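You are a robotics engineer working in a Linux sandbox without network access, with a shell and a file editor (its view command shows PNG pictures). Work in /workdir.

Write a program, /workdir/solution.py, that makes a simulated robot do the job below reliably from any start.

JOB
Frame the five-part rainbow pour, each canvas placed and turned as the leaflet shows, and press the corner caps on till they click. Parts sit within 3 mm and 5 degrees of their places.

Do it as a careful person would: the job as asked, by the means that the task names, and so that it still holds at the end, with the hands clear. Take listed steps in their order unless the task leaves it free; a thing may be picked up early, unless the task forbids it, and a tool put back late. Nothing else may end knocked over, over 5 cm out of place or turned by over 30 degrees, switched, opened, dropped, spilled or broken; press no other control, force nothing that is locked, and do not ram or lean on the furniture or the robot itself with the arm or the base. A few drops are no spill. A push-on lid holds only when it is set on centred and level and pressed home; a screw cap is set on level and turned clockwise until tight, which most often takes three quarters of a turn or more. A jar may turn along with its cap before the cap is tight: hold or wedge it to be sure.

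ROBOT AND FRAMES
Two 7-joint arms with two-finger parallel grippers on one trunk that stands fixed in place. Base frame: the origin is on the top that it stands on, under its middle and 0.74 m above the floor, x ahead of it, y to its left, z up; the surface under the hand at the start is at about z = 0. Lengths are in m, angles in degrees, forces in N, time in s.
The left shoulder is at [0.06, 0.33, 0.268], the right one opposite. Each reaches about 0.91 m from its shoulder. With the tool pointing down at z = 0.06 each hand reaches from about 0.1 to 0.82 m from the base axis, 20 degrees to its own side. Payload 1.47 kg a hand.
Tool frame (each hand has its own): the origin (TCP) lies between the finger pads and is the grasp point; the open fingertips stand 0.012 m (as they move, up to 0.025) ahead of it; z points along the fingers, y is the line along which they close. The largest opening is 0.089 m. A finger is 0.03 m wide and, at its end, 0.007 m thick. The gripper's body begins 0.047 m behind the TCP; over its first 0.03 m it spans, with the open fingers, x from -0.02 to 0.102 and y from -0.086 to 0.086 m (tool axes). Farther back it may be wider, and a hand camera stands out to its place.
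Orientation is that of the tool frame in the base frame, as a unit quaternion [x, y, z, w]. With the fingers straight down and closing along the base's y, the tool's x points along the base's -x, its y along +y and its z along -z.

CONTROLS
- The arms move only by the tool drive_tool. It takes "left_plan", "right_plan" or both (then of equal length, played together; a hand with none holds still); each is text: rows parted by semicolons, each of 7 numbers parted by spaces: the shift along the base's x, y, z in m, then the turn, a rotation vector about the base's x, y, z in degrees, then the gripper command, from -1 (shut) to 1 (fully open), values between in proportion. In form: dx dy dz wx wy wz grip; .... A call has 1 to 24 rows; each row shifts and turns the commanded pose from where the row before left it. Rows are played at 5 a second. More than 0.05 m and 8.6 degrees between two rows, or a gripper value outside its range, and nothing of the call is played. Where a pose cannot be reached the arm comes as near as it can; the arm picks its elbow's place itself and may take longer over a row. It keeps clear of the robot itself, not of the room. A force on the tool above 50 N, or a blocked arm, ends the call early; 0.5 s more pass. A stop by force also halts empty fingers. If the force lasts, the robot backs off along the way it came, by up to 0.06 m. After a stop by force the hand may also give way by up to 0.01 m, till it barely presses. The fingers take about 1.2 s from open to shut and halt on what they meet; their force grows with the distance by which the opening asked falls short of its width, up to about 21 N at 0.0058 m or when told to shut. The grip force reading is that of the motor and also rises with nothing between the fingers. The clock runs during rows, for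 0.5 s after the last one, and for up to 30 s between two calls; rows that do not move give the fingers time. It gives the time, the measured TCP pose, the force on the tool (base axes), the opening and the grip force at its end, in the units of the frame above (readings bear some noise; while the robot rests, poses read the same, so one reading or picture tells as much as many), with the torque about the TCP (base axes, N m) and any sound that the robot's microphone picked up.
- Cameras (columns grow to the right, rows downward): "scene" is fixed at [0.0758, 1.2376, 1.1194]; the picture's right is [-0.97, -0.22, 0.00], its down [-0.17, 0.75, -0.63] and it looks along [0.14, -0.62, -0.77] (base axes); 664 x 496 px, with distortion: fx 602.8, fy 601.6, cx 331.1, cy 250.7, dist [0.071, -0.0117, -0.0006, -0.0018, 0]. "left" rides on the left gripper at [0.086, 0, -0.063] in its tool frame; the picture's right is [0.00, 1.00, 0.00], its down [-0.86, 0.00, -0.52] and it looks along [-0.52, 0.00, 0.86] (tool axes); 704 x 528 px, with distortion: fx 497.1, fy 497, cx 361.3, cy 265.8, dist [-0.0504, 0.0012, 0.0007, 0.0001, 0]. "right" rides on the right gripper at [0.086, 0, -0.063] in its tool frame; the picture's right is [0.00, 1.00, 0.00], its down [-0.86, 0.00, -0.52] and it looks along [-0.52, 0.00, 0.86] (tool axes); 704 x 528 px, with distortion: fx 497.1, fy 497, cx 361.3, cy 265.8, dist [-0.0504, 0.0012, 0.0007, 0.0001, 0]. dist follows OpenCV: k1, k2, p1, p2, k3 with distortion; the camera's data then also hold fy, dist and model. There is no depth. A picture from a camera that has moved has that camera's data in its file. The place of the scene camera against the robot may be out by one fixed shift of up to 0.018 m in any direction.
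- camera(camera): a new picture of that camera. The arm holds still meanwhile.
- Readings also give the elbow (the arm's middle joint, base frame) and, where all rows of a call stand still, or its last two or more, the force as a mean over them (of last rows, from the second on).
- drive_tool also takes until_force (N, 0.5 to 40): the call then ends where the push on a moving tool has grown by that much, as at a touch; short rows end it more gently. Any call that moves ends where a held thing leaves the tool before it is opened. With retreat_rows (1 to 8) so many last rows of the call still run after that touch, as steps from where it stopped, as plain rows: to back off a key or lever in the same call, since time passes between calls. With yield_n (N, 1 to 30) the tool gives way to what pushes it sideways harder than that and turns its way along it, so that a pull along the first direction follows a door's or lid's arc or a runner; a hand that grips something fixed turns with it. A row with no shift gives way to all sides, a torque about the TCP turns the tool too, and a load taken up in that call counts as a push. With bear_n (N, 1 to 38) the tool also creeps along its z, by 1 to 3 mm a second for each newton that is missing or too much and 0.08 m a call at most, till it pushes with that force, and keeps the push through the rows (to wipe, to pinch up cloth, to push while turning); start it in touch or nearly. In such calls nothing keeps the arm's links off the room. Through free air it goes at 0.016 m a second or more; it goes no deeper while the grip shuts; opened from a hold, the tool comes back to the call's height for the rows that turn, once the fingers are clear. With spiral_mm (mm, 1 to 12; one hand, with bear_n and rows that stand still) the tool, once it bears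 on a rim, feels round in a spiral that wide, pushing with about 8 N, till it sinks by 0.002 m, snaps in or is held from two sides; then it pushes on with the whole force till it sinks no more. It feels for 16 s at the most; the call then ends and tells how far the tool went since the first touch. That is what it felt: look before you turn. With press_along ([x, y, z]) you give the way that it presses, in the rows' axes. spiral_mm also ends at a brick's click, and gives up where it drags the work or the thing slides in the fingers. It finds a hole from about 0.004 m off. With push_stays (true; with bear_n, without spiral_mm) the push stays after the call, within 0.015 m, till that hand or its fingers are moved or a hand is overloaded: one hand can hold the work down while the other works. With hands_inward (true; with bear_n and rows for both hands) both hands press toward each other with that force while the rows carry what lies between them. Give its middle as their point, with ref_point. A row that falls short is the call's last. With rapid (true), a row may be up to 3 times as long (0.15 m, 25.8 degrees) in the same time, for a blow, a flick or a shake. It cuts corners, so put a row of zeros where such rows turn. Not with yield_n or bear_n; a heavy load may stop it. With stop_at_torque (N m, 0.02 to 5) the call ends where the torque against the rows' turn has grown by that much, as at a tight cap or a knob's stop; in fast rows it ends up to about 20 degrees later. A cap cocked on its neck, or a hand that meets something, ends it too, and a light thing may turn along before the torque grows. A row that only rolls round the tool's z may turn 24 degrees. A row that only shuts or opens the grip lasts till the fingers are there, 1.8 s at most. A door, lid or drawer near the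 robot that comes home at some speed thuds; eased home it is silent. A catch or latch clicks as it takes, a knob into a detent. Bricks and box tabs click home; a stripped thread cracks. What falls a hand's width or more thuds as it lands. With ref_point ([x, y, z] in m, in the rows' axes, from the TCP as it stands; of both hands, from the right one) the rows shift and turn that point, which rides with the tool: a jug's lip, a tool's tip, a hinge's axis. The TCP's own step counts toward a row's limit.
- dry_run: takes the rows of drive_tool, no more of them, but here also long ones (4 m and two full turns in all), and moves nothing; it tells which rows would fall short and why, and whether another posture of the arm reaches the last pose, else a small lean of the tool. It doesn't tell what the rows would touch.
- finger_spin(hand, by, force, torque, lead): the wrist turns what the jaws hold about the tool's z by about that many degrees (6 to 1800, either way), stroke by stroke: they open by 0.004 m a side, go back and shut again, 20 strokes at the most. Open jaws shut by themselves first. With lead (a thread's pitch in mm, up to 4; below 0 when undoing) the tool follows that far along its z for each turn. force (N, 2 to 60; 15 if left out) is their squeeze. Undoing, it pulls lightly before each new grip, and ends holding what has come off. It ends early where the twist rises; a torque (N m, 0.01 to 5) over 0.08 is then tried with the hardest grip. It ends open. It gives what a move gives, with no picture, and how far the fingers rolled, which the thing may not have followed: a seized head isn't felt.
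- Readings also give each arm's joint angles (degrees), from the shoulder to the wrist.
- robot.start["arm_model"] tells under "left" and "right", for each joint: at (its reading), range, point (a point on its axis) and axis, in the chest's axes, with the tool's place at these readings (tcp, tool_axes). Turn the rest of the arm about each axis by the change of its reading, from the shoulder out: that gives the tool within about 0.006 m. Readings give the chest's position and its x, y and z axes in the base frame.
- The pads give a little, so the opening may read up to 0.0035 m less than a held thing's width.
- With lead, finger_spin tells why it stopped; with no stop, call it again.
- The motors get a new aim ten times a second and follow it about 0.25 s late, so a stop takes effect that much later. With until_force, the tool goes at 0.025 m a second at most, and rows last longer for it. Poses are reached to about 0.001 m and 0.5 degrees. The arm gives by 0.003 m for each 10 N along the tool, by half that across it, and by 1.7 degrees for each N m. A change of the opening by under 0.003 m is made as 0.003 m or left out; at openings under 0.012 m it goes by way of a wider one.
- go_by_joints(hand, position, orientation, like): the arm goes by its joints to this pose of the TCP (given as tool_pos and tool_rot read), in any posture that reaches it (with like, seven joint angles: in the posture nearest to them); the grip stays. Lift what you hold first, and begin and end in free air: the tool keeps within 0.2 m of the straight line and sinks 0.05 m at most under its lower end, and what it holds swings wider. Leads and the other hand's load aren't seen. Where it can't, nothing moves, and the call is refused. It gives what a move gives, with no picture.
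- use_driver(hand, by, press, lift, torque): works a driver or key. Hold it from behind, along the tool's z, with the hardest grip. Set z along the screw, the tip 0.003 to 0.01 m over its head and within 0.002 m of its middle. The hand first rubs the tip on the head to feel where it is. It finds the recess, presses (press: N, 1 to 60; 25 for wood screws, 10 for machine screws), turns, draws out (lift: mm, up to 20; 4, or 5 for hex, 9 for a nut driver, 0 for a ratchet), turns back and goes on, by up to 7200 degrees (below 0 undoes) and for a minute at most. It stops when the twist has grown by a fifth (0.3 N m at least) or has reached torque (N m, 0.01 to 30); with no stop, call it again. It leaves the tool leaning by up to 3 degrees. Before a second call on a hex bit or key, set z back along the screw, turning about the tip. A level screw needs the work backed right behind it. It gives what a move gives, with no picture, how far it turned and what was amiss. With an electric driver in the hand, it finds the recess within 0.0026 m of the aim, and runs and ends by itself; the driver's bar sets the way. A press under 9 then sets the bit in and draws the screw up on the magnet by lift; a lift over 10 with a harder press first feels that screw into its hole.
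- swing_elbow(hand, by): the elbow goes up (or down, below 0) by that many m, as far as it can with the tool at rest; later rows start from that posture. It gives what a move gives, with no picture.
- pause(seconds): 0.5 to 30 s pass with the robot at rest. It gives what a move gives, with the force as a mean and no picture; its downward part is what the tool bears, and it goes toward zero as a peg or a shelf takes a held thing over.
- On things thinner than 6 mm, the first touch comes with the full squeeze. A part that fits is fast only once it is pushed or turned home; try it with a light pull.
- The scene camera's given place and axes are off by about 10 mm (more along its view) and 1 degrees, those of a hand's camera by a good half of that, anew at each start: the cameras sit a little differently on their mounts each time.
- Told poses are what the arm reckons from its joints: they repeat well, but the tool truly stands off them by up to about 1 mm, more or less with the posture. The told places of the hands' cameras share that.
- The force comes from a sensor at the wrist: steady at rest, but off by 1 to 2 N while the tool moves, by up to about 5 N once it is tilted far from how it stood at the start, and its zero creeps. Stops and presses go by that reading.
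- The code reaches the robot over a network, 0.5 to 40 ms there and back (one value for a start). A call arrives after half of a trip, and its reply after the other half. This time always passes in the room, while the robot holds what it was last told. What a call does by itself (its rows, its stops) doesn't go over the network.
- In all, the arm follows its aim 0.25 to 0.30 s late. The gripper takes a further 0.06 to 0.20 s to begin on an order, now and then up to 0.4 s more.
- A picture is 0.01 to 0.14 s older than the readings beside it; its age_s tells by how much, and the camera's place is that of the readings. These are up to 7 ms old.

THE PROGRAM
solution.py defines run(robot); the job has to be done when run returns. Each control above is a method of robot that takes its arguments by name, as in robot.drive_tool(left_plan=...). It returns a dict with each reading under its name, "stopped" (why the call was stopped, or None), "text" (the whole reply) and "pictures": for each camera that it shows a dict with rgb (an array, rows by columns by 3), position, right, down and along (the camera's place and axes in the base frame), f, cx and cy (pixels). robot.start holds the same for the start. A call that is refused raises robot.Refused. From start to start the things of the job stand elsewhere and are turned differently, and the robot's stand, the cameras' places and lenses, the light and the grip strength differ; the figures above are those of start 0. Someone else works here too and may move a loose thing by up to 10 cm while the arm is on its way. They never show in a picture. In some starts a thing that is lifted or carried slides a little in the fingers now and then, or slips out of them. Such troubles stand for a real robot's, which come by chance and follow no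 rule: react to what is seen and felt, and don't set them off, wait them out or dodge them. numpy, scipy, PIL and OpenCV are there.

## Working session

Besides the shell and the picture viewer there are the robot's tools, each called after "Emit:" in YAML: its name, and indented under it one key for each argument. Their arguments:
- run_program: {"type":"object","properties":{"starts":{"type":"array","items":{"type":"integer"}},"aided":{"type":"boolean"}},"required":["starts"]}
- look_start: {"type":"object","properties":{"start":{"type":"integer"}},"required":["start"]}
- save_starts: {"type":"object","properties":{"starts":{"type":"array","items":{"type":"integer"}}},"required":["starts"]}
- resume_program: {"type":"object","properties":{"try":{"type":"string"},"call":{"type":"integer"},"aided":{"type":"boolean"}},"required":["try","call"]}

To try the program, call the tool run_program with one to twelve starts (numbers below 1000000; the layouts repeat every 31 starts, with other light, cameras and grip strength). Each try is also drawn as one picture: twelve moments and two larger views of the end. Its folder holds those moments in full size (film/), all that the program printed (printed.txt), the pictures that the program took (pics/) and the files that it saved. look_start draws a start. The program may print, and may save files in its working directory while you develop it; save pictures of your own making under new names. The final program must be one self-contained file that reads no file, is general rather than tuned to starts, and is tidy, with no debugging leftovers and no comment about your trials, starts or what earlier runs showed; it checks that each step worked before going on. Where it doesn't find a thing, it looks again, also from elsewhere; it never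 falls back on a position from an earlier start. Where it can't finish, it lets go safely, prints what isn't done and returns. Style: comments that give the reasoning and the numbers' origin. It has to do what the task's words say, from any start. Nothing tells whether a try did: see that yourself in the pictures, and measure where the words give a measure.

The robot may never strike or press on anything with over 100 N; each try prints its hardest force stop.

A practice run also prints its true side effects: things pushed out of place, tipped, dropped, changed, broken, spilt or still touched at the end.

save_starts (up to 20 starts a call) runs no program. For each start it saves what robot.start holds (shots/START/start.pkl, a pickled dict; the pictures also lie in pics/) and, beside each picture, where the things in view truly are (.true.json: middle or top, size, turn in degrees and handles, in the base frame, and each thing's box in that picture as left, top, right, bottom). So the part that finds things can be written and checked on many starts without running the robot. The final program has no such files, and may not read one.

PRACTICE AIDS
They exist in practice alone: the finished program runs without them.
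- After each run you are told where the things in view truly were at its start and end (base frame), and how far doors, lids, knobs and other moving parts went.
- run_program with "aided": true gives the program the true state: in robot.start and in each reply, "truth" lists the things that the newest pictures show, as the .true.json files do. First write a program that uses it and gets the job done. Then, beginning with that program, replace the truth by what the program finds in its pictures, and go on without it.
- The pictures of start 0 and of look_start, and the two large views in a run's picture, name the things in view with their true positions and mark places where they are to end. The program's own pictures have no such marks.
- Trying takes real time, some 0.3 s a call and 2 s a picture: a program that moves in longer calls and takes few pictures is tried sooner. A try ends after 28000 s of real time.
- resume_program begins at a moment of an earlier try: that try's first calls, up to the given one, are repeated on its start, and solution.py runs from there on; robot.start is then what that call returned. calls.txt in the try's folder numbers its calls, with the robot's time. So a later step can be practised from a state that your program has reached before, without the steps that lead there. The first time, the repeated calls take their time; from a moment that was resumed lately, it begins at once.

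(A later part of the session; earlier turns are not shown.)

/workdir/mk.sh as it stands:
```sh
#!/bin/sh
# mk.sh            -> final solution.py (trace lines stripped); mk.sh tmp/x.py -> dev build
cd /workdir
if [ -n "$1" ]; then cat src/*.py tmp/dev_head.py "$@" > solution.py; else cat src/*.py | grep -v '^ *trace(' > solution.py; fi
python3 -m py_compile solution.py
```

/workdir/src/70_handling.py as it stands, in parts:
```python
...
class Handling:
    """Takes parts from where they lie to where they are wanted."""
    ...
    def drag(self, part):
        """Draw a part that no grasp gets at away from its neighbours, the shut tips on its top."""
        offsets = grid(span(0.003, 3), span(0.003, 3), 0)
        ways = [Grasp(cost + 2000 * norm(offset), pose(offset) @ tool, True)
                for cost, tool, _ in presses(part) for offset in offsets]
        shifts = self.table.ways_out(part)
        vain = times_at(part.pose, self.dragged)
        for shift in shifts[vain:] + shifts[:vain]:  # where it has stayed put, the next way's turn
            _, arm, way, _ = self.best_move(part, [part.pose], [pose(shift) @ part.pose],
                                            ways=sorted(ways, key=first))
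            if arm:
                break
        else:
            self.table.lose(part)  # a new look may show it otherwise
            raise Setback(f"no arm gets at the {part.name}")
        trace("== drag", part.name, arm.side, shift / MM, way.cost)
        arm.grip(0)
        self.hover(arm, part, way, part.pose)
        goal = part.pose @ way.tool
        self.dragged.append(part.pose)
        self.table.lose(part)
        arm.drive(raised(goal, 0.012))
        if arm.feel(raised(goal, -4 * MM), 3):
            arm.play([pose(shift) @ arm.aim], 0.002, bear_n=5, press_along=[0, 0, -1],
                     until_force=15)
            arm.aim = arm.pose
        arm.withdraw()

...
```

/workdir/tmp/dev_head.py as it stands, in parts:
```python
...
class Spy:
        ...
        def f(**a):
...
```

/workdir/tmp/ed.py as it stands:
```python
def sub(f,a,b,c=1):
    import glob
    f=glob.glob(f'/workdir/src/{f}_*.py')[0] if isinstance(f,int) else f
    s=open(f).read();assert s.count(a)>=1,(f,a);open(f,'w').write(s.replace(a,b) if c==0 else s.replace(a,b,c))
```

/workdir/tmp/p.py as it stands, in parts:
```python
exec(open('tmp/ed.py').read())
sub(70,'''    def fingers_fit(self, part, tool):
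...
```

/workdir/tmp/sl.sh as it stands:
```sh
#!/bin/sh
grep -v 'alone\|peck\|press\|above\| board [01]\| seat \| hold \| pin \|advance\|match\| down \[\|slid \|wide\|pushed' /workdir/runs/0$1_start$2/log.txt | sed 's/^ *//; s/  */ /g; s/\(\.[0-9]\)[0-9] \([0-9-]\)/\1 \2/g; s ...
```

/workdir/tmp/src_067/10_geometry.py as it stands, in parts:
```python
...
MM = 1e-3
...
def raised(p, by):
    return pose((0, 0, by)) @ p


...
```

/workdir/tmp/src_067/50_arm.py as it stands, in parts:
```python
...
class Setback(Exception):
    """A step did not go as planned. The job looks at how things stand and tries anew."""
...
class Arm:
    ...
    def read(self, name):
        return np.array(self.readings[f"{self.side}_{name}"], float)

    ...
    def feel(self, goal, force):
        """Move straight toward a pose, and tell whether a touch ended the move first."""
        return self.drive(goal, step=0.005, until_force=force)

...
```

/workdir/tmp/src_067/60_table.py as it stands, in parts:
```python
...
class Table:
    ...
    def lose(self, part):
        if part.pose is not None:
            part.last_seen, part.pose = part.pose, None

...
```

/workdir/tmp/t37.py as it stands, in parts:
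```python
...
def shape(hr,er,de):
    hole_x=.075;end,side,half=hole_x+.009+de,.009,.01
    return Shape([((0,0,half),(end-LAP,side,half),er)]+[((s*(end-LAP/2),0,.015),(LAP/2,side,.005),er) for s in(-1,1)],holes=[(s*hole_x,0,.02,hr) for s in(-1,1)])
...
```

```bash
cd /workdir && head -9 runs/071_start116/moves.txt | cut -c1-170; tmp/sl.sh 71 116 70 | cut -c1-500
```

```text
1 204.4 drive l [0.2583, 0.0523, 0.164] w 0.0 g 19.5 F [0.0, 0.1, 0.0]  
2 208.4 go_by l [0.2722, 0.0603, 0.1217] w 0.0 g 19.2 F [-0.3, 0.0, 0.5]  
3 209.6 drive l [0.2718, 0.0467, 0.0686] w 0.0 g 19.4 F [0.0, 0.0, 0.3]  
4 211.2 drive l [0.2723, 0.047, 0.0555] w 0.0 g 19.9 F [-0.1, 0.3, 0.8]  stopped in row 4 (left hand): the force on the tool changed by as much
5 212.7 drive l [0.2733, 0.0387, 0.0534] w 0.0 g 19.2 F [-1.3, 3.1, 5.4]  
6 214.3 drive l [0.2733, 0.0517, 0.1183] w 0.0 g 19.3 F [-0.1, 0.3, 0.1]  
7 217.5 go_by l [0.1708, 0.0913, 0.4324] w 0.0 g 19.4 F [0.2, -0.1, 0.6]  
8 219.5 drive l [0.1712, 0.0909, 0.432] w 0.0887 g 0.0 F [0.2, 0.0, 0.8]  
10 221.4 go_by l [0.2359, 0.0454, 0.1617] w 0.0883 g 0.0 F [0.0, 0.4, 0.7]  
resumed from /workdir/runs/070_start116/states.pkl|v-1 == drag purple left [ 0.8 -8.5 -0. ] 0.00|v3 ex 0.8 0 [271.5 31.8 10.8 ] -93.8 0.43|v3 relay? 4.0 2.9 0.69|v3 == red left 4.0 2.50|v10 == long rail left 0.0 0.00|v15 == long rail right 0.5 0.00|v23 == short rail left 0.0 0.00|v27 anew 0.86 [ 0.5 0.4 -0.59]|v27 == short rail left 0.4 0.00|v34 == cap right 0.0 0.00|v39 == cap left 0.2 0.00|v44 == cap left 0.3 0.00|v49 == cap left 2.2 0.90|The frame is finished.|
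```

```bash
cd /workdir && python3 - <<'E'
exec(open('tmp/ed.py').read())
sub(70,'''        if arm.feel(raised(goal, -4 * MM), 3):
''','''        if arm.feel(raised(goal, -4 * MM), 3):  # slowly: on a sloping top, the tips may wedge
''')
E
cat > tmp/e_lost.py <<'E'
_cb=Handling.check_board;LOST=set()
def cb(h,view):
    p=view.arm.part
    if p and p.kind=='long rail' and p not in LOST:
        LOST.add(p);h.table.lose(h.table.board);raise Setback('FORCED: the board is lost')
    return _cb(h,view)
Handling.check_board=cb
E
./mk.sh tmp/e_job.py tmp/e_lost.py
```

```text
(no output)
```

Emit:
run_program:
  starts: [104,120,117]
  aided: true

```text
start 104: the program ran to its end; ended at 822 s after 554 calls; force stops 0; side effects: none; picture: runs/072_start104/film.png
truly, at the start (base frame, m): frame backboard middle [0.235, 0.231, 0.02], turned -85.0 degrees; yellow mini canvas middle [0.348, 0.725, 0.008], turned -78.0 degrees; green mini canvas middle [0.406, -0.024, 0.008], turned -164.0 degrees; blue mini canvas middle [0.351, 0.609, 0.008], turned 108.0 degrees; purple mini canvas middle [0.543, 0.568, 0.008], turned -45.0 degrees; long frame rail middle [0.368, 0.242, 0.01], turned -89.0 degrees; short frame rail middle [0.163, 0.563, 0.01], turned -4.0 degrees; long frame rail middle [0.437, 0.309, 0.01], turned -86.0 degrees; short frame rail middle [0.286, -0.26, 0.01], turned -136.0 degrees; corner cap middle [0.08, 0.02, 0.008], turned 118.0 degrees; corner cap middle [0.498, -0.051, 0.008], turned 179.0 degrees; corner cap middle [0.474, 0.031, 0.008], turned 10.0 degrees; frame leaflet middle [0.614, 0.224, 0.133], turned -93.0 degrees; masking tape middle [0.67, -0.31, 0.013], turned -70.0 degrees
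truly, at the end (base frame, m): frame backboard middle [0.288, 0.24, 0.02], turned -84.0 degrees; red mini canvas middle [0.275, 0.375, 0.019], turned -84.0 degrees; yellow mini canvas middle [0.281, 0.307, 0.019], turned -84.0 degrees; green mini canvas middle [0.289, 0.24, 0.019], turned -84.0 degrees; blue mini canvas middle [0.295, 0.172, 0.019], turned -84.0 degrees; purple mini canvas middle [0.302, 0.105, 0.019], turned -85.0 degrees; long frame rail middle [0.213, 0.232, 0.021], turned -84.0 degrees; short frame rail middle [0.306, 0.054, 0.021], turned -174.0 degrees; long frame rail middle [0.363, 0.247, 0.021], turned 96.0 degrees; short frame rail middle [0.27, 0.424, 0.021], turned -174.0 degrees; corner cap middle [0.195, 0.417, 0.039], turned 128.0 degrees; corner cap middle [0.381, 0.062, 0.039], turned -6.0 degrees; corner cap middle [0.344, 0.432, 0.039], turned -64.0 degrees; corner cap middle [0.232, 0.047, 0.039], turned 137.0 degrees
Setback: FORCED: the board is lost
Setback: the fingers did not close on the short rail
The frame is finished. cpu 108

start 120: the program ran to its end; ended at 731 s after 526 calls; force stops 0; side effects: none; picture: runs/072_start120/film.png
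truly, at the start (base frame, m): frame backboard middle [0.265, 0.238, 0.02], turned -90.0 degrees; red mini canvas middle [0.196, -0.105, 0.008], turned 97.0 degrees; yellow mini canvas middle [0.346, 0.688, 0.008], turned 116.0 degrees; green mini canvas middle [0.187, -0.254, 0.008], turned -37.0 degrees; blue mini canvas middle [0.485, 0.583, 0.008], turned -139.0 degrees; purple mini canvas middle [0.285, 0.503, 0.008], turned -97.0 degrees; long frame rail middle [0.385, 0.217, 0.01], turned -88.0 degrees; long frame rail middle [0.438, 0.247, 0.01], turned -86.0 degrees; short frame rail middle [0.239, 0.008, 0.01], turned -5.0 degrees; corner cap middle [0.078, 0.174, 0.008], turned -170.0 degrees; corner cap middle [0.425, -0.058, 0.008], turned 66.0 degrees; corner cap middle [0.371, -0.246, 0.008], turned 123.0 degrees; corner cap middle [0.416, -0.131, 0.008], turned -105.0 degrees; frame leaflet middle [0.6, 0.244, 0.133], turned -96.0 degrees
truly, at the end (base frame, m): frame backboard middle [0.265, 0.238, 0.02], turned -90.0 degrees; red mini canvas middle [0.263, 0.374, 0.019], turned -90.0 degrees; yellow mini canvas middle [0.264, 0.306, 0.019], turned -90.0 degrees; green mini canvas middle [0.265, 0.238, 0.019], turned -89.0 degrees; blue mini canvas middle [0.265, 0.17, 0.019], turned -89.0 degrees; purple mini canvas middle [0.267, 0.103, 0.019], turned -90.0 degrees; long frame rail middle [0.34, 0.239, 0.021], turned -90.0 degrees; short frame rail middle [0.264, 0.424, 0.021], turned 0.0 degrees; long frame rail middle [0.189, 0.237, 0.021], turned -90.0 degrees; short frame rail middle [0.266, 0.052, 0.021], turned -180.0 degrees; corner cap middle [0.189, 0.423, 0.039], turned -72.0 degrees; corner cap middle [0.339, 0.424, 0.039],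 turned 43.0 degrees; corner cap middle [0.341, 0.052, 0.039], turned -165.0 degrees; corner cap middle [0.191, 0.051, 0.039], turned 99.0 degrees
Setback: FORCED: the board is lost
Setback: FORCED: the board is lost
The frame is finished. cpu 79

start 117: the program ran to its end; ended at 866 s after 576 calls; force stops 0; side effects: none; picture: runs/072_start117/film.png
truly, at the start (base frame, m): frame backboard middle [0.18, 0.17, 0.02], turned -4.0 degrees; yellow mini canvas middle [0.182, 0.376, 0.008], turned -48.0 degrees; green mini canvas middle [0.304, -0.277, 0.008], turned -100.0 degrees; blue mini canvas middle [0.393, 0.495, 0.008], turned -86.0 degrees; purple mini canvas middle [0.4, 0.353, 0.008], turned 120.0 degrees; long frame rail middle [0.425, 0.082, 0.01], turned -89.0 degrees; short frame rail middle [0.179, 0.553, 0.01], turned -54.0 degrees; long frame rail middle [0.518, 0.199, 0.01], turned -90.0 degrees; short frame rail middle [0.478, -0.207, 0.01], turned -15.0 degrees; corner cap middle [0.475, -0.365, 0.008], turned -140.0 degrees; corner cap middle [0.481, -0.124, 0.008], turned 68.0 degrees; corner cap middle [0.416, -0.326, 0.008], turned -6.0 degrees; frame leaflet middle [0.697, 0.117, 0.133], turned -88.0 degrees; masking tape middle [0.72, -0.46, 0.013], turned -70.0 degrees
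truly, at the end (base frame, m): frame backboard middle [0.318, 0.094, 0.02], turned -4.0 degrees; red mini canvas middle [0.182, 0.104, 0.019], turned -4.0 degrees; yellow mini canvas middle [0.25, 0.098, 0.019], turned -4.0 degrees; green mini canvas middle [0.318, 0.093, 0.019], turned -4.0 degrees; blue mini canvas middle [0.386, 0.089, 0.019], turned -4.0 degrees; purple mini canvas middle [0.453, 0.085, 0.019], turned -4.0 degrees; long frame rail middle [0.323, 0.169, 0.021], turned -4.0 degrees; short frame rail middle [0.133, 0.107, 0.021], turned -94.0 degrees; long frame rail middle [0.313, 0.018, 0.021], turned 176.0 degrees; short frame rail middle [0.503, 0.081, 0.021], turned 86.0 degrees; corner cap middle [0.138, 0.182, 0.039], turned 117.0 degrees; corner cap middle [0.509, 0.155, 0.039], turned 61.0 degrees; corner cap middle [0.498, 0.005, 0.039], turned -14.0 degrees; corner cap middle [0.127, 0.032, 0.039], turned 60.0 degrees
Setback: FORCED: the board is lost
Setback: FORCED: the board is lost
The frame is finished. cpu 109
```

```bash
cd /workdir && ./mk.sh && grep -n '.\{101,\}' solution.py; grep -c 'trace(' solution.py; python3 -m pyflakes solution.py 2>/dev/null | head; cp solution.py tmp/solution_073.py; rm -rf tmp/src_073; cp -r src tmp/src_073; diff solution.py tmp/solution_069.py | grep -c '^<'
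```

```text
0
32
```

Emit:
run_program:
  starts: [127,128,129,130,131,132,133,134,135,136,137,138]

```text
start 127: the program ran to its end; ended at 576 s after 432 calls; force stops 0; side effects: none; picture: runs/073_start127/film.png
truly, at the start (base frame, m): frame backboard middle [0.271, 0.179, 0.02], turned -106.0 degrees; red mini canvas middle [0.261, -0.228, 0.008], turned -107.0 degrees; yellow mini canvas middle [0.292, 0.555, 0.008], turned 107.0 degrees; green mini canvas middle [0.432, -0.215, 0.008], turned -101.0 degrees; blue mini canvas middle [0.441, 0.674, 0.008], turned 82.0 degrees; purple mini canvas middle [0.578, 0.472, 0.008], turned 52.0 degrees; long frame rail middle [0.443, 0.242, 0.01], turned -87.0 degrees; short frame rail middle [0.317, 0.441, 0.01], turned -6.0 degrees; long frame rail middle [0.487, 0.2, 0.01], turned -90.0 degrees; short frame rail middle [0.531, 0.017, 0.01], turned 88.0 degrees; corner cap middle [0.399, -0.097, 0.008], turned -67.0 degrees; corner cap middle [0.28, -0.097, 0.008], turned -174.0 degrees; corner cap middle [0.34, -0.065, 0.008], turned 155.0 degrees; corner cap middle [0.463, -0.151, 0.008], turned 128.0 degrees; frame leaflet middle [0.697, 0.091, 0.133], turned -90.0 degrees
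truly, at the end (base frame, m): frame backboard middle [0.271, 0.179, 0.02], turned -106.0 degrees; red mini canvas middle [0.309, 0.31, 0.019], turned -106.0 degrees; yellow mini canvas middle [0.291, 0.244, 0.019], turned -106.0 degrees; green mini canvas middle [0.272, 0.179, 0.019], turned -106.0 degrees; blue mini canvas middle [0.253, 0.114, 0.019], turned -106.0 degrees; purple mini canvas middle [0.234, 0.049, 0.019], turned -106.0 degrees; long frame rail middle [0.344, 0.158, 0.021], turned 74.0 degrees; short frame rail middle [0.22, 0.0, 0.021], turned -16.0 degrees; long frame rail middle [0.199, 0.2, 0.021], turned -106.0 degrees; short frame rail middle [0.323, 0.357, 0.021], turned 164.0 degrees; corner cap middle [0.251, 0.379, 0.039], turned 68.0 degrees; corner cap middle [0.148, 0.021, 0.039], turned -16.0 degrees; corner cap middle [0.395, 0.337, 0.039], turned 5.0 degrees; corner cap middle [0.292, -0.02, 0.039], turned -127.0 degrees
The frame is finished.

start 128: the program ran to its end; ended at 873 s after 584 calls; force stops 0; side effects: none; picture: runs/073_start128/film.png
truly, at the start (base frame, m): frame backboard middle [0.252, 0.212, 0.02], turned -91.0 degrees; red mini canvas middle [0.203, -0.16, 0.008], turned -179.0 degrees; yellow mini canvas middle [0.494, 0.565, 0.008], turned 39.0 degrees; green mini canvas middle [0.451, -0.02, 0.008], turned -11.0 degrees; purple mini canvas middle [0.341, 0.514, 0.008], turned 70.0 degrees; long frame rail middle [0.383, 0.261, 0.01], turned -96.0 degrees; short frame rail middle [0.056, 0.491, 0.01], turned 107.0 degrees; long frame rail middle [0.453, 0.259, 0.01], turned -85.0 degrees; short frame rail middle [0.28, -0.048, 0.01], turned -22.0 degrees; corner cap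 middle [0.352, -0.163, 0.008], turned -118.0 degrees; corner cap middle [0.444, -0.122, 0.008], turned -37.0 degrees; corner cap middle [0.132, -0.127, 0.008], turned -113.0 degrees; corner cap middle [0.293, -0.136, 0.008], turned -129.0 degrees; frame leaflet middle [0.66, 0.293, 0.133], turned -89.0 degrees
truly, at the end (base frame, m): frame backboard middle [0.277, 0.222, 0.02], turned -91.0 degrees; red mini canvas middle [0.278, 0.358, 0.019], turned -90.0 degrees; yellow mini canvas middle [0.277, 0.29, 0.019], turned -91.0 degrees; green mini canvas middle [0.278, 0.222, 0.019], turned -91.0 degrees; blue mini canvas middle [0.277, 0.154, 0.019], turned -91.0 degrees; purple mini canvas middle [0.276, 0.086, 0.019], turned -91.0 degrees; long frame rail middle [0.202, 0.223, 0.021], turned -91.0 degrees; short frame rail middle [0.278, 0.408, 0.021], turned 0.0 degrees; long frame rail middle [0.352, 0.221, 0.021], turned -91.0 degrees; short frame rail middle [0.275, 0.036, 0.021], turned -1.0 degrees; corner cap middle [0.35, 0.035, 0.039], turned 56.0 degrees; corner cap middle [0.2, 0.037, 0.039], turned 27.0 degrees; corner cap middle [0.204, 0.409, 0.039], turned -44.0 degrees; corner cap middle [0.354, 0.407, 0.039], turned 149.0 degrees
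Setback: left arm: stopped in row 5 (left hand): the held thing left the tool; the commanded pose is now the measured one
Setback: the fingers did not close on the red canvas
Setback: left arm: stopped (left hand): the held thing left the tool; the commanded pose is now the measured one
The frame is finished.

start 129: the program ran to its end; ended at 613 s after 459 calls; force stops 0; side effects: none; picture: runs/073_start129/film.png
truly, at the start (base frame, m): frame backboard middle [0.295, 0.156, 0.02], turned -95.0 degrees; red mini canvas middle [0.13, -0.112, 0.008], turned -71.0 degrees; yellow mini canvas middle [0.122, 0.52, 0.008], turned -100.0 degrees; green mini canvas middle [0.33, -0.321, 0.008], turned 95.0 degrees; blue mini canvas middle [0.316, 0.559, 0.008], turned 44.0 degrees; purple mini canvas middle [0.452, 0.436, 0.008], turned -40.0 degrees; long frame rail middle [0.425, 0.093, 0.01], turned -90.0 degrees; short frame rail middle [0.602, 0.464, 0.01], turned -98.0 degrees; long frame rail middle [0.485, 0.153, 0.01], turned -88.0 degrees; short frame rail middle [0.635, -0.223, 0.01], turned 10.0 degrees; corner cap middle [0.237, -0.119, 0.008], turned 134.0 degrees; corner cap middle [0.302, -0.144, 0.008], turned 147.0 degrees; corner cap middle [0.284, -0.21, 0.008], turned -127.0 degrees; corner cap middle [0.34, -0.25, 0.008], turned 99.0 degrees; frame leaflet middle [0.657, 0.071, 0.133], turned -77.0 degrees; masking tape middle [0.72, -0.41, 0.013], turned -70.0 degrees
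truly, at the end (base frame, m): frame backboard middle [0.295, 0.155, 0.02], turned -95.0 degrees; red mini canvas middle [0.307, 0.291, 0.019], turned -95.0 degrees; yellow mini canvas middle [0.302, 0.223, 0.019], turned -95.0 degrees; green mini canvas middle [0.296, 0.156, 0.019], turned -95.0 degrees; blue mini canvas middle [0.29, 0.088, 0.019], turned -95.0 degrees; purple mini canvas middle [0.284, 0.02, 0.019], turned -95.0 degrees; long frame rail middle [0.371, 0.149, 0.021], turned -95.0 degrees; short frame rail middle [0.279, -0.03, 0.021], turned 175.0 degrees; long frame rail middle [0.22, 0.162, 0.021], turned 85.0 degrees; short frame rail middle [0.313, 0.341, 0.021], turned 175.0 degrees; corner cap middle [0.387, 0.334, 0.039], turned -177.0 degrees; corner cap middle [0.204, -0.023, 0.039], turned 42.0 degrees; corner cap middle [0.238, 0.347, 0.039], turned -82.0 degrees; corner cap middle [0.353, -0.037, 0.039], turned -82.0 degrees
The frame is finished.

start 130: the program ran to its end; ended at 780 s after 548 calls; force stops 0; side effects: none; picture: runs/073_start130/film.png
truly, at the start (base frame, m): frame backboard middle [0.277, 0.223, 0.02], turned -90.0 degrees; red mini canvas middle [0.172, -0.118, 0.008], turned 94.0 degrees; yellow mini canvas middle [0.16, 0.501, 0.008], turned 98.0 degrees; green mini canvas middle [0.446, -0.042, 0.008], turned 25.0 degrees; blue mini canvas middle [0.269, 0.654, 0.008], turned 128.0 degrees; purple mini canvas middle [0.512, 0.615, 0.008], turned 125.0 degrees; long frame rail middle [0.447, 0.31, 0.01], turned 101.0 degrees; short frame rail middle [0.556, 0.535, 0.01], turned 179.0 degrees; long frame rail middle [0.53, 0.274, 0.01], turned -93.0 degrees; short frame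 rail middle [0.182, -0.038, 0.01], turned -1.0 degrees; corner cap middle [0.436, -0.207, 0.008], turned 170.0 degrees; corner cap middle [0.275, -0.171, 0.008], turned 118.0 degrees; corner cap middle [0.351, -0.318, 0.008], turned -107.0 degrees; corner cap middle [0.269, -0.257, 0.008], turned 28.0 degrees; frame leaflet middle [0.696, 0.186, 0.133], turned -89.0 degrees; masking tape middle [0.72, -0.36, 0.013], turned -70.0 degrees
truly, at the end (base frame, m): frame backboard middle [0.277, 0.223, 0.02], turned -90.0 degrees; red mini canvas middle [0.277, 0.358, 0.019], turned -90.0 degrees; yellow mini canvas middle [0.276, 0.291, 0.019], turned -90.0 degrees; green mini canvas middle [0.277, 0.222, 0.019], turned -90.0 degrees; blue mini canvas middle [0.277, 0.155, 0.019], turned -90.0 degrees; purple mini canvas middle [0.277, 0.087, 0.019], turned -90.0 degrees; long frame rail middle [0.352, 0.223, 0.021], turned -90.0 degrees; short frame rail middle [0.277, 0.409, 0.021], turned 180.0 degrees; long frame rail middle [0.201, 0.223, 0.021], turned 90.0 degrees; short frame rail middle [0.276, 0.037, 0.021], turned 0.0 degrees; corner cap middle [0.352, 0.037, 0.039], turned -40.0 degrees; corner cap middle [0.352, 0.409, 0.039], turned 74.0 degrees; corner cap middle [0.202, 0.037, 0.039], turned 159.0 degrees; corner cap middle [0.202, 0.409, 0.039], turned -34.0 degrees
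Setback: right arm: stopped (right hand): the held thing left the tool; the commanded pose is now the measured one
Setback: left arm: stopped in row 4 (left hand): the held thing left the tool; the commanded pose is now the measured one
Setback: the right arm cannot get at the long rail
Setback: the fingers did not close on the cap
Setback: left arm: stopped (left hand): the held thing left the tool; the commanded pose is now the measured one
The frame is finished.

start 131: the program ran to its end; ended at 607 s after 432 calls; force stops 0; side effects: none; picture: runs/073_start131/film.png
truly, at the start (base frame, m): frame backboard middle [0.357, 0.209, 0.02], turned -135.0 degrees; red mini canvas middle [0.23, 0.351, 0.008], turned -23.0 degrees; yellow mini canvas middle [0.609, 0.416, 0.008], turned 76.0 degrees; green mini canvas middle [0.357, -0.14, 0.008], turned -89.0 degrees; blue mini canvas middle [0.719, 0.52, 0.008], turned -154.0 degrees; purple mini canvas middle [0.76, 0.324, 0.008], turned -142.0 degrees; long frame rail middle [0.497, 0.1, 0.01], turned -140.0 degrees; short frame rail middle [0.444, 0.45, 0.01], turned 141.0 degrees; long frame rail middle [0.592, 0.096, 0.01], turned 43.0 degrees; short frame rail middle [0.146, 0.004, 0.01], turned -42.0 degrees; corner cap middle [0.097, -0.202, 0.008], turned 139.0 degrees; corner cap middle [0.115, 0.196, 0.008], turned -114.0 degrees; corner cap middle [0.227, -0.073, 0.008], turned 131.0 degrees; corner cap middle [0.044, 0.12, 0.008], turned -114.0 degrees; frame leaflet middle [0.676, -0.031, 0.133], turned -134.0 degrees
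truly, at the end (base frame, m): frame backboard middle [0.357, 0.209, 0.02], turned -135.0 degrees; red mini canvas middle [0.453, 0.305, 0.019], turned -135.0 degrees; yellow mini canvas middle [0.406, 0.257, 0.019], turned -135.0 degrees; green mini canvas middle [0.358, 0.208, 0.019], turned -135.0 degrees; blue mini canvas middle [0.309, 0.161, 0.019], turned -135.0 degrees; purple mini canvas middle [0.262, 0.113, 0.019], turned -135.0 degrees; long frame rail middle [0.411, 0.156, 0.021], turned 45.0 degrees; short frame rail middle [0.489, 0.341, 0.021], turned -45.0 degrees; long frame rail middle [0.304, 0.263, 0.021], turned -135.0 degrees; short frame rail middle [0.226, 0.077, 0.021], turned -45.0 degrees; corner cap middle [0.436, 0.393, 0.039], turned 125.0 degrees; corner cap middle [0.279, 0.024, 0.039], turned -21.0 degrees; corner cap middle [0.542, 0.287, 0.039], turned 24.0 degrees; corner cap middle [0.173, 0.13, 0.039], turned -119.0 degrees; masking tape middle [0.255, -0.481, 0.013], turned -115.0 degrees; box of nitrile gloves middle [-0.071, -0.806, 0.033], turned -115.0 degrees
The frame is finished.

start 132: the program ran to its end; ended at 601 s after 435 calls; force stops 0; side effects: none; picture: runs/073_start132/film.png
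truly, at the start (base frame, m): frame backboard middle [0.305, 0.2, 0.02], turned -90.0 degrees; red mini canvas middle [0.526, -0.191, 0.008], turned -167.0 degrees; yellow mini canvas middle [0.165, 0.43, 0.008], turned -177.0 degrees; green mini canvas middle [0.331, -0.108, 0.008], turned -114.0 degrees; blue mini canvas middle [0.298, 0.684, 0.008], turned 121.0 degrees; purple mini canvas middle [0.391, 0.477, 0.008], turned 102.0 degrees; long frame rail middle [0.421, 0.208, 0.01], turned 89.0 degrees; short frame rail middle [0.523, 0.517, 0.01], turned -81.0 degrees; long frame rail middle [0.474, 0.211, 0.01], turned -90.0 degrees; short frame rail middle [0.347, -0.028, 0.01], turned -6.0 degrees; corner cap middle [0.432, -0.202, 0.008], turned 164.0 degrees; corner cap middle [0.475, -0.024, 0.008], turned -11.0 degrees; frame leaflet middle [0.656, 0.149, 0.133], turned -90.0 degrees
truly, at the end (base frame, m): frame backboard middle [0.305, 0.2, 0.02], turned -90.0 degrees; red mini canvas middle [0.305, 0.336, 0.019], turned -90.0 degrees; yellow mini canvas middle [0.306, 0.268, 0.019], turned -90.0 degrees; green mini canvas middle [0.305, 0.2, 0.019], turned -90.0 degrees; blue mini canvas middle [0.305, 0.132, 0.019], turned -90.0 degrees; purple mini canvas middle [0.306, 0.064, 0.019], turned -90.0 degrees; long frame rail middle [0.23, 0.2, 0.021], turned 90.0 degrees; short frame rail middle [0.305, 0.014, 0.021], turned -180.0 degrees; long frame rail middle [0.381, 0.2, 0.021], turned -90.0 degrees; short frame rail middle [0.306, 0.386, 0.021], turned 180.0 degrees; corner cap middle [0.23, 0.386, 0.039], turned -145.0 degrees; corner cap middle [0.38, 0.014, 0.039], turned -157.0 degrees; corner cap middle [0.38, 0.386, 0.039], turned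 -170.0 degrees; corner cap middle [0.23, 0.014, 0.039], turned -132.0 degrees
The frame is finished.

start 133: the program ran to its end; ended at 629 s after 454 calls; force stops 0; side effects: none; picture: runs/073_start133/film.png
truly, at the start (base frame, m): frame backboard middle [0.316, 0.103, 0.02], turned -88.0 degrees; red mini canvas middle [0.258, -0.317, 0.008], turned 112.0 degrees; yellow mini canvas middle [0.522, 0.454, 0.008], turned 84.0 degrees; green mini canvas middle [0.444, -0.358, 0.008], turned -17.0 degrees; blue mini canvas middle [0.306, 0.627, 0.008], turned 23.0 degrees; purple mini canvas middle [0.348, 0.385, 0.008], turned 156.0 degrees; long frame rail middle [0.438, 0.106, 0.01], turned -90.0 degrees; short frame rail middle [0.44, 0.541, 0.01], turned 2.0 degrees; long frame rail middle [0.135, 0.104, 0.01], turned -93.0 degrees; short frame rail middle [0.332, -0.127, 0.01], turned 5.0 degrees; corner cap middle [0.481, -0.247, 0.008], turned -41.0 degrees; corner cap middle [0.127, -0.123, 0.008], turned -18.0 degrees; corner cap middle [0.414, -0.226, 0.008], turned -114.0 degrees; corner cap middle [0.27, -0.19, 0.008], turned 59.0 degrees; frame leaflet middle [0.627, 0.08, 0.133], turned -110.0 degrees
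truly, at the end (base frame, m): frame backboard middle [0.316, 0.103, 0.02], turned -88.0 degrees; red mini canvas middle [0.31, 0.239, 0.019], turned -88.0 degrees; yellow mini canvas middle [0.313, 0.171, 0.019], turned -88.0 degrees; green mini canvas middle [0.316, 0.103, 0.019], turned -88.0 degrees; blue mini canvas middle [0.318, 0.035, 0.019], turned -88.0 degrees; purple mini canvas middle [0.321, -0.032, 0.019], turned -88.0 degrees; long frame rail middle [0.391, 0.106, 0.021], turned -88.0 degrees; short frame rail middle [0.323, -0.083, 0.021], turned 2.0 degrees; long frame rail middle [0.24, 0.1, 0.021], turned -88.0 degrees; short frame rail middle [0.309, 0.289, 0.021], turned 2.0 degrees; corner cap middle [0.398, -0.08, 0.039], turned 126.0 degrees; corner cap middle [0.234, 0.286, 0.039], turned -15.0 degrees; corner cap middle [0.248, -0.085, 0.039], turned -102.0 degrees; corner cap middle [0.383, 0.292, 0.039], turned -168.0 degrees
The frame is finished.

start 134: the program ran to its end; ended at 673 s after 483 calls; force stops 0; side effects: none; picture: runs/073_start134/film.png
truly, at the start (base frame, m): frame backboard middle [0.259, 0.311, 0.02], turned -73.0 degrees; red mini canvas middle [0.272, -0.008, 0.008], turned 166.0 degrees; yellow mini canvas middle [0.244, 0.626, 0.008], turned 158.0 degrees; green mini canvas middle [0.415, -0.053, 0.008], turned 157.0 degrees; blue mini canvas middle [0.363, 0.646, 0.008], turned -7.0 degrees; purple mini canvas middle [0.462, 0.645, 0.008], turned -155.0 degrees; long frame rail middle [0.44, 0.323, 0.01], turned -87.0 degrees; short frame rail middle [0.153, 0.696, 0.01], turned 88.0 degrees; long frame rail middle [0.526, 0.317, 0.01], turned -86.0 degrees; short frame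 rail middle [0.282, -0.229, 0.01], turned -176.0 degrees; corner cap middle [0.178, -0.11, 0.008], turned -51.0 degrees; corner cap middle [0.335, -0.062, 0.008], turned 169.0 degrees; corner cap middle [0.141, -0.072, 0.008], turned 64.0 degrees; corner cap middle [0.494, 0.019, 0.008], turned -87.0 degrees; frame leaflet middle [0.685, 0.219, 0.133], turned -91.0 degrees; masking tape middle [0.72, -0.26, 0.013], turned -70.0 degrees
truly, at the end (base frame, m): frame backboard middle [0.289, 0.292, 0.02], turned -73.0 degrees; red mini canvas middle [0.249, 0.422, 0.019], turned -73.0 degrees; yellow mini canvas middle [0.268, 0.357, 0.019], turned -73.0 degrees; green mini canvas middle [0.289, 0.292, 0.019], turned -73.0 degrees; blue mini canvas middle [0.308, 0.227, 0.019], turned -73.0 degrees; purple mini canvas middle [0.328, 0.163, 0.019], turned -73.0 degrees; long frame rail middle [0.361, 0.313, 0.021], turned 107.0 degrees; short frame rail middle [0.342, 0.114, 0.021], turned 17.0 degrees; long frame rail middle [0.216, 0.27, 0.021], turned 107.0 degrees; short frame rail middle [0.236, 0.47, 0.021], turned -163.0 degrees; corner cap middle [0.307, 0.492, 0.039], turned -64.0 degrees; corner cap middle [0.414, 0.136, 0.039], turned 35.0 degrees; corner cap middle [0.163, 0.449, 0.039], turned 153.0 degrees; corner cap middle [0.27, 0.092, 0.039], turned -86.0 degrees
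Setback: the fingers met something on their way down to the purple canvas
The frame is finished.

start 135: the program ran to its end; ended at 728 s after 483 calls; force stops 0; side effects: none; picture: runs/073_start135/film.png
truly, at the start (base frame, m): frame backboard middle [0.235, 0.231, 0.02], turned -85.0 degrees; red mini canvas middle [0.218, -0.122, 0.008], turned 133.0 degrees; yellow mini canvas middle [0.348, 0.725, 0.008], turned -78.0 degrees; green mini canvas middle [0.406, -0.024, 0.008], turned -164.0 degrees; blue mini canvas middle [0.351, 0.609, 0.008], turned 108.0 degrees; purple mini canvas middle [0.543, 0.568, 0.008], turned -45.0 degrees; long frame rail middle [0.368, 0.242, 0.01], turned -89.0 degrees; short frame rail middle [0.163, 0.563, 0.01], turned -4.0 degrees; long frame rail middle [0.437, 0.309, 0.01], turned -86.0 degrees; short frame rail middle [0.286, -0.26, 0.01], turned -136.0 degrees; corner cap middle [0.498, -0.051, 0.008], turned 179.0 degrees; corner cap middle [0.474, 0.031, 0.008], turned 10.0 degrees; corner cap middle [0.349, -0.146, 0.008], turned -127.0 degrees; frame leaflet middle [0.614, 0.224, 0.133], turned -93.0 degrees; masking tape middle [0.67, -0.31, 0.013], turned -70.0 degrees
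truly, at the end (base frame, m): frame backboard middle [0.277, 0.252, 0.02], turned -84.0 degrees; red mini canvas middle [0.265, 0.387, 0.019], turned -85.0 degrees; yellow mini canvas middle [0.27, 0.32, 0.019], turned -84.0 degrees; green mini canvas middle [0.278, 0.252, 0.019], turned -84.0 degrees; blue mini canvas middle [0.285, 0.184, 0.019], turned -85.0 degrees; purple mini canvas middle [0.291, 0.117, 0.019], turned -85.0 degrees; long frame rail middle [0.202, 0.245, 0.021], turned -84.0 degrees; short frame rail middle [0.295, 0.066, 0.021], turned 5.0 degrees; long frame rail middle [0.352, 0.259, 0.021], turned -85.0 degrees; short frame rail middle [0.26, 0.437, 0.021], turned -175.0 degrees; corner cap middle [0.185, 0.43, 0.039], turned 128.0 degrees; corner cap middle [0.334, 0.444, 0.039], turned 56.0 degrees; corner cap middle [0.221, 0.06, 0.039], turned 61.0 degrees; corner cap middle [0.37, 0.074, 0.039], turned -132.0 degrees
The frame is finished.

start 136: the program ran to its end; ended at 647 s after 471 calls; force stops 0; side effects: none; picture: runs/073_start136/film.png
truly, at the start (base frame, m): frame backboard middle [0.305, -0.038, 0.02], turned -90.0 degrees; red mini canvas middle [0.59, -0.307, 0.008], turned -164.0 degrees; yellow mini canvas middle [0.32, 0.259, 0.008], turned -19.0 degrees; green mini canvas middle [0.41, -0.318, 0.008], turned -28.0 degrees; blue mini canvas middle [0.473, 0.22, 0.008], turned 177.0 degrees; purple mini canvas middle [0.424, 0.407, 0.008], turned -49.0 degrees; long frame rail middle [0.549, 0.15, 0.01], turned 90.0 degrees; short frame rail middle [0.111, 0.198, 0.01], turned 50.0 degrees; long frame rail middle [0.486, -0.052, 0.01], turned 93.0 degrees; short frame rail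 middle [0.136, 0.002, 0.01], turned 88.0 degrees; corner cap middle [0.222, -0.286, 0.008], turned 54.0 degrees; corner cap middle [0.478, -0.458, 0.008], turned 92.0 degrees; corner cap middle [0.328, -0.355, 0.008], turned 84.0 degrees; corner cap middle [0.495, -0.322, 0.008], turned -64.0 degrees; frame leaflet middle [0.689, 0.001, 0.133], turned -94.0 degrees
truly, at the end (base frame, m): frame backboard middle [0.305, -0.037, 0.02], turned -90.0 degrees; red mini canvas middle [0.305, 0.098, 0.019], turned -90.0 degrees; yellow mini canvas middle [0.306, 0.03, 0.019], turned -90.0 degrees; green mini canvas middle [0.306, -0.037, 0.019], turned -90.0 degrees; blue mini canvas middle [0.306, -0.105, 0.019], turned -90.0 degrees; purple mini canvas middle [0.306, -0.172, 0.019], turned -90.0 degrees; long frame rail middle [0.23, -0.038, 0.021], turned 90.0 degrees; short frame rail middle [0.306, -0.224, 0.021], turned -180.0 degrees; long frame rail middle [0.381, -0.038, 0.021], turned 90.0 degrees; short frame rail middle [0.305, 0.148, 0.021], turned 0.0 degrees; corner cap middle [0.231, -0.223, 0.039], turned 60.0 degrees; corner cap middle [0.23, 0.149, 0.039], turned -81.0 degrees; corner cap middle [0.38, 0.149, 0.039], turned 80.0 degrees; corner cap middle [0.381, -0.223, 0.039], turned 11.0 degrees
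The frame is finished.

start 137: the program ran to its end; ended at 593 s after 434 calls; force stops 0; side effects: none; picture: runs/073_start137/film.png
truly, at the start (base frame, m): frame backboard middle [0.327, 0.215, 0.02], turned -89.0 degrees; red mini canvas middle [0.196, -0.195, 0.008], turned 99.0 degrees; yellow mini canvas middle [0.449, 0.676, 0.008], turned -57.0 degrees; green mini canvas middle [0.502, -0.117, 0.008], turned -135.0 degrees; purple mini canvas middle [0.528, 0.54, 0.008], turned 45.0 degrees; long frame rail middle [0.544, 0.225, 0.01], turned -90.0 degrees; short frame rail middle [0.161, 0.462, 0.01], turned -56.0 degrees; long frame rail middle [0.479, 0.225, 0.01], turned -89.0 degrees; short frame rail middle [0.47, -0.225, 0.01], turned 170.0 degrees; corner cap middle [0.368, -0.052, 0.008], turned 21.0 degrees; corner cap middle [0.312, -0.128, 0.008], turned 147.0 degrees; corner cap middle [0.196, -0.133, 0.008], turned -172.0 degrees; corner cap middle [0.136, -0.033, 0.008], turned -98.0 degrees; frame leaflet middle [0.671, 0.221, 0.133], turned -89.0 degrees; masking tape middle [0.72, -0.36, 0.013], turned -70.0 degrees
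truly, at the end (base frame, m): frame backboard middle [0.327, 0.215, 0.02], turned -89.0 degrees; red mini canvas middle [0.325, 0.351, 0.019], turned -89.0 degrees; yellow mini canvas middle [0.327, 0.283, 0.019], turned -90.0 degrees; green mini canvas middle [0.328, 0.215, 0.019], turned -89.0 degrees; blue mini canvas middle [0.329, 0.147, 0.019], turned -89.0 degrees; purple mini canvas middle [0.329, 0.079, 0.019], turned -89.0 degrees; long frame rail middle [0.252, 0.214, 0.021], turned -89.0 degrees; short frame rail middle [0.326, 0.401, 0.021], turned -179.0 degrees; long frame rail middle [0.403, 0.216, 0.021], turned -89.0 degrees; short frame rail middle [0.329, 0.029, 0.021], turned -180.0 degrees; corner cap middle [0.401, 0.401, 0.039], turned -43.0 degrees; corner cap middle [0.254, 0.028, 0.039], turned 65.0 degrees; corner cap middle [0.404, 0.029, 0.039], turned 85.0 degrees; corner cap middle [0.251, 0.4, 0.039], turned -77.0 degrees
The frame is finished.

start 138: the program ran to its end; ended at 670 s after 483 calls; force stops 0; side effects: none; picture: runs/073_start138/film.png
truly, at the start (base frame, m): frame backboard middle [0.308, 0.182, 0.02], turned -93.0 degrees; red mini canvas middle [0.384, -0.305, 0.008], turned 20.0 degrees; yellow mini canvas middle [0.318, 0.46, 0.008], turned 82.0 degrees; green mini canvas middle [0.241, -0.22, 0.008], turned -151.0 degrees; blue mini canvas middle [0.357, 0.612, 0.008], turned -136.0 degrees; purple mini canvas middle [0.641, 0.444, 0.008], turned -120.0 degrees; long frame rail middle [0.435, 0.2, 0.01], turned -90.0 degrees; long frame rail middle [0.482, 0.212, 0.01], turned 89.0 degrees; short frame rail middle [0.262, -0.093, 0.01], turned -21.0 degrees; corner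 cap middle [0.464, -0.085, 0.008], turned -123.0 degrees; corner cap middle [0.425, -0.094, 0.008], turned 50.0 degrees; corner cap middle [0.501, -0.034, 0.008], turned -140.0 degrees; frame leaflet middle [0.67, 0.129, 0.133], turned -86.0 degrees; masking tape middle [0.72, -0.36, 0.013], turned -70.0 degrees
truly, at the end (base frame, m): frame backboard middle [0.308, 0.181, 0.02], turned -93.0 degrees; red mini canvas middle [0.315, 0.317, 0.019], turned -93.0 degrees; yellow mini canvas middle [0.312, 0.249, 0.019], turned -93.0 degrees; green mini canvas middle [0.308, 0.182, 0.019], turned -93.0 degrees; blue mini canvas middle [0.305, 0.113, 0.019], turned -93.0 degrees; purple mini canvas middle [0.301, 0.045, 0.019], turned -93.0 degrees; long frame rail middle [0.232, 0.185, 0.021], turned -93.0 degrees; short frame rail middle [0.318, 0.367, 0.021], turned 177.0 degrees; long frame rail middle [0.383, 0.177, 0.021], turned 87.0 degrees; short frame rail middle [0.297, -0.005, 0.021], turned 177.0 degrees; corner cap middle [0.243, 0.371, 0.039], turned 38.0 degrees; corner cap middle [0.223, 0.0, 0.039], turned -40.0 degrees; corner cap middle [0.393, 0.363, 0.039], turned 120.0 degrees; corner cap middle [0.372, -0.009, 0.039], turned 121.0 degrees
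Setback: the fingers did not close on the purple canvas
Setback: left arm: it fell short of its aim
The frame is finished.
```

```bash
cd /workdir; cmp solution.py tmp/solution_073.py && echo same; python3 - <<'E'
import cv2,numpy as np
ims=[]
for s in range(127,139):
    im=cv2.imread(f'/workdir/runs/073_start{s}/film.png');h,w=im.shape[:2]
    ims.append((s,h,w))
print(ims[:2])
E
ls runs/073_start127/film | tr '\n' ' '; ls runs/073_start127/pics | tail -8 | tr '\n' ' '
```

```text
same
[(127, 1000, 1280), (128, 1000, 1280)]
00_0s.png 01_23s.png 02_53s.png 03_88s.png 04_114s.png 05_144s.png 06_182s.png 07_225s.png 08_281s.png 09_390s.png 10_483s.png 11_576s.png 459_left.json 459_left.png 473_left.json 473_left.png 475_left.json 475_left.png 477_left.json 477_left.png 
```

```bash
cd /workdir && cat > tmp/ends.py <<'E'
import cv2,numpy as np,glob,sys
ims=[]
for d in sorted(glob.glob(f'/workdir/runs/0{sys.argv[1]}_start*')):
    fs=sorted(glob.glob(d+'/pics/*.png'),key=lambda f:int(f.split('/')[-1].split('_')[0]))
    im=cv2.resize(cv2.imread(fs[-3]),None,fx=.5,fy=.5,interpolation=cv2.INTER_AREA);cv2.putText(im,d.split('start')[-1],(4,18),0,.6,(0,0,255),2);ims.append(im)
while len(ims)%4: ims.append(ims[0]*0)
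cv2.imwrite('/workdir/tmp/a.png',np.vstack([np.hstack(ims[i:i+4]) for i in range(0,len(ims),4)]))
E
python3 tmp/ends.py 73
```

```text
(no output)
```

View /workdir/tmp/a.png

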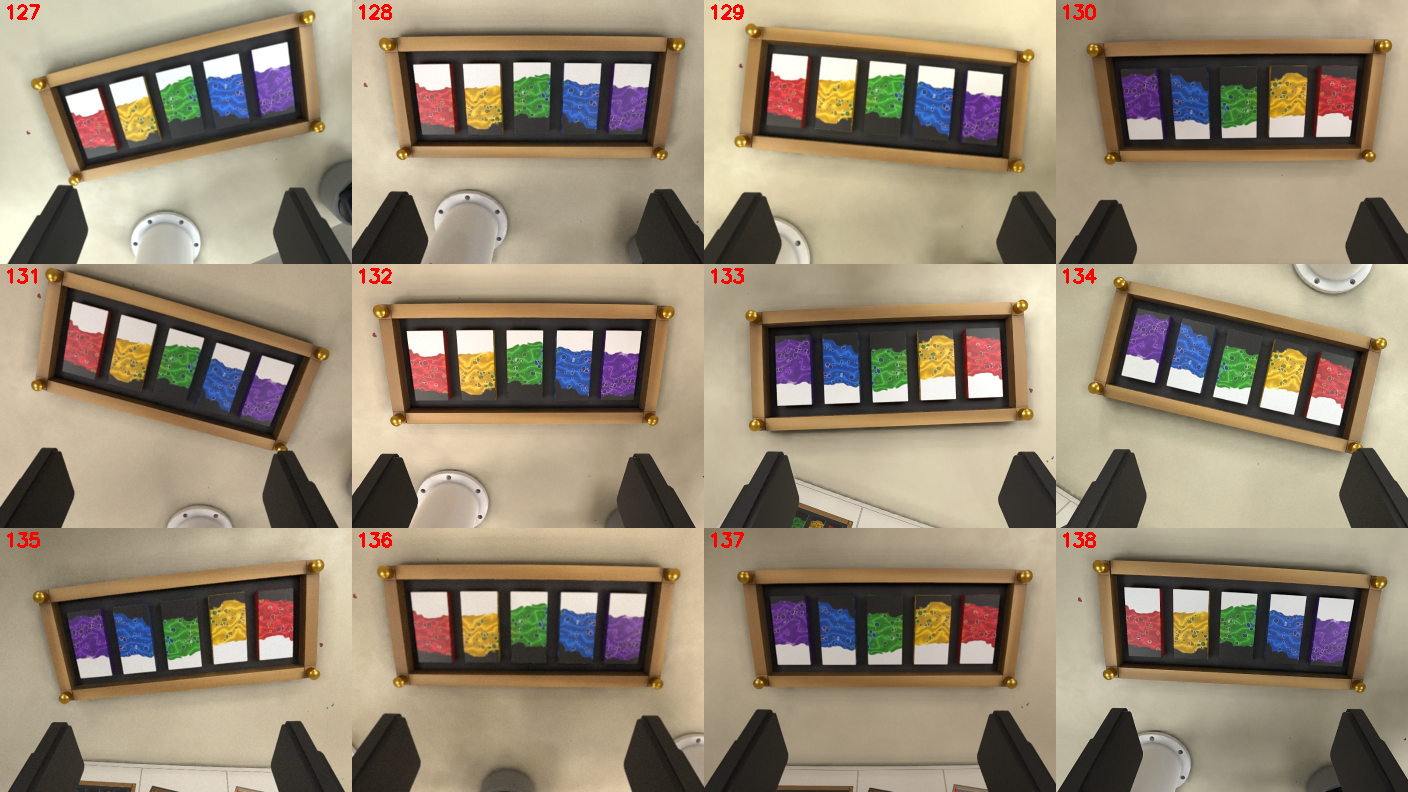

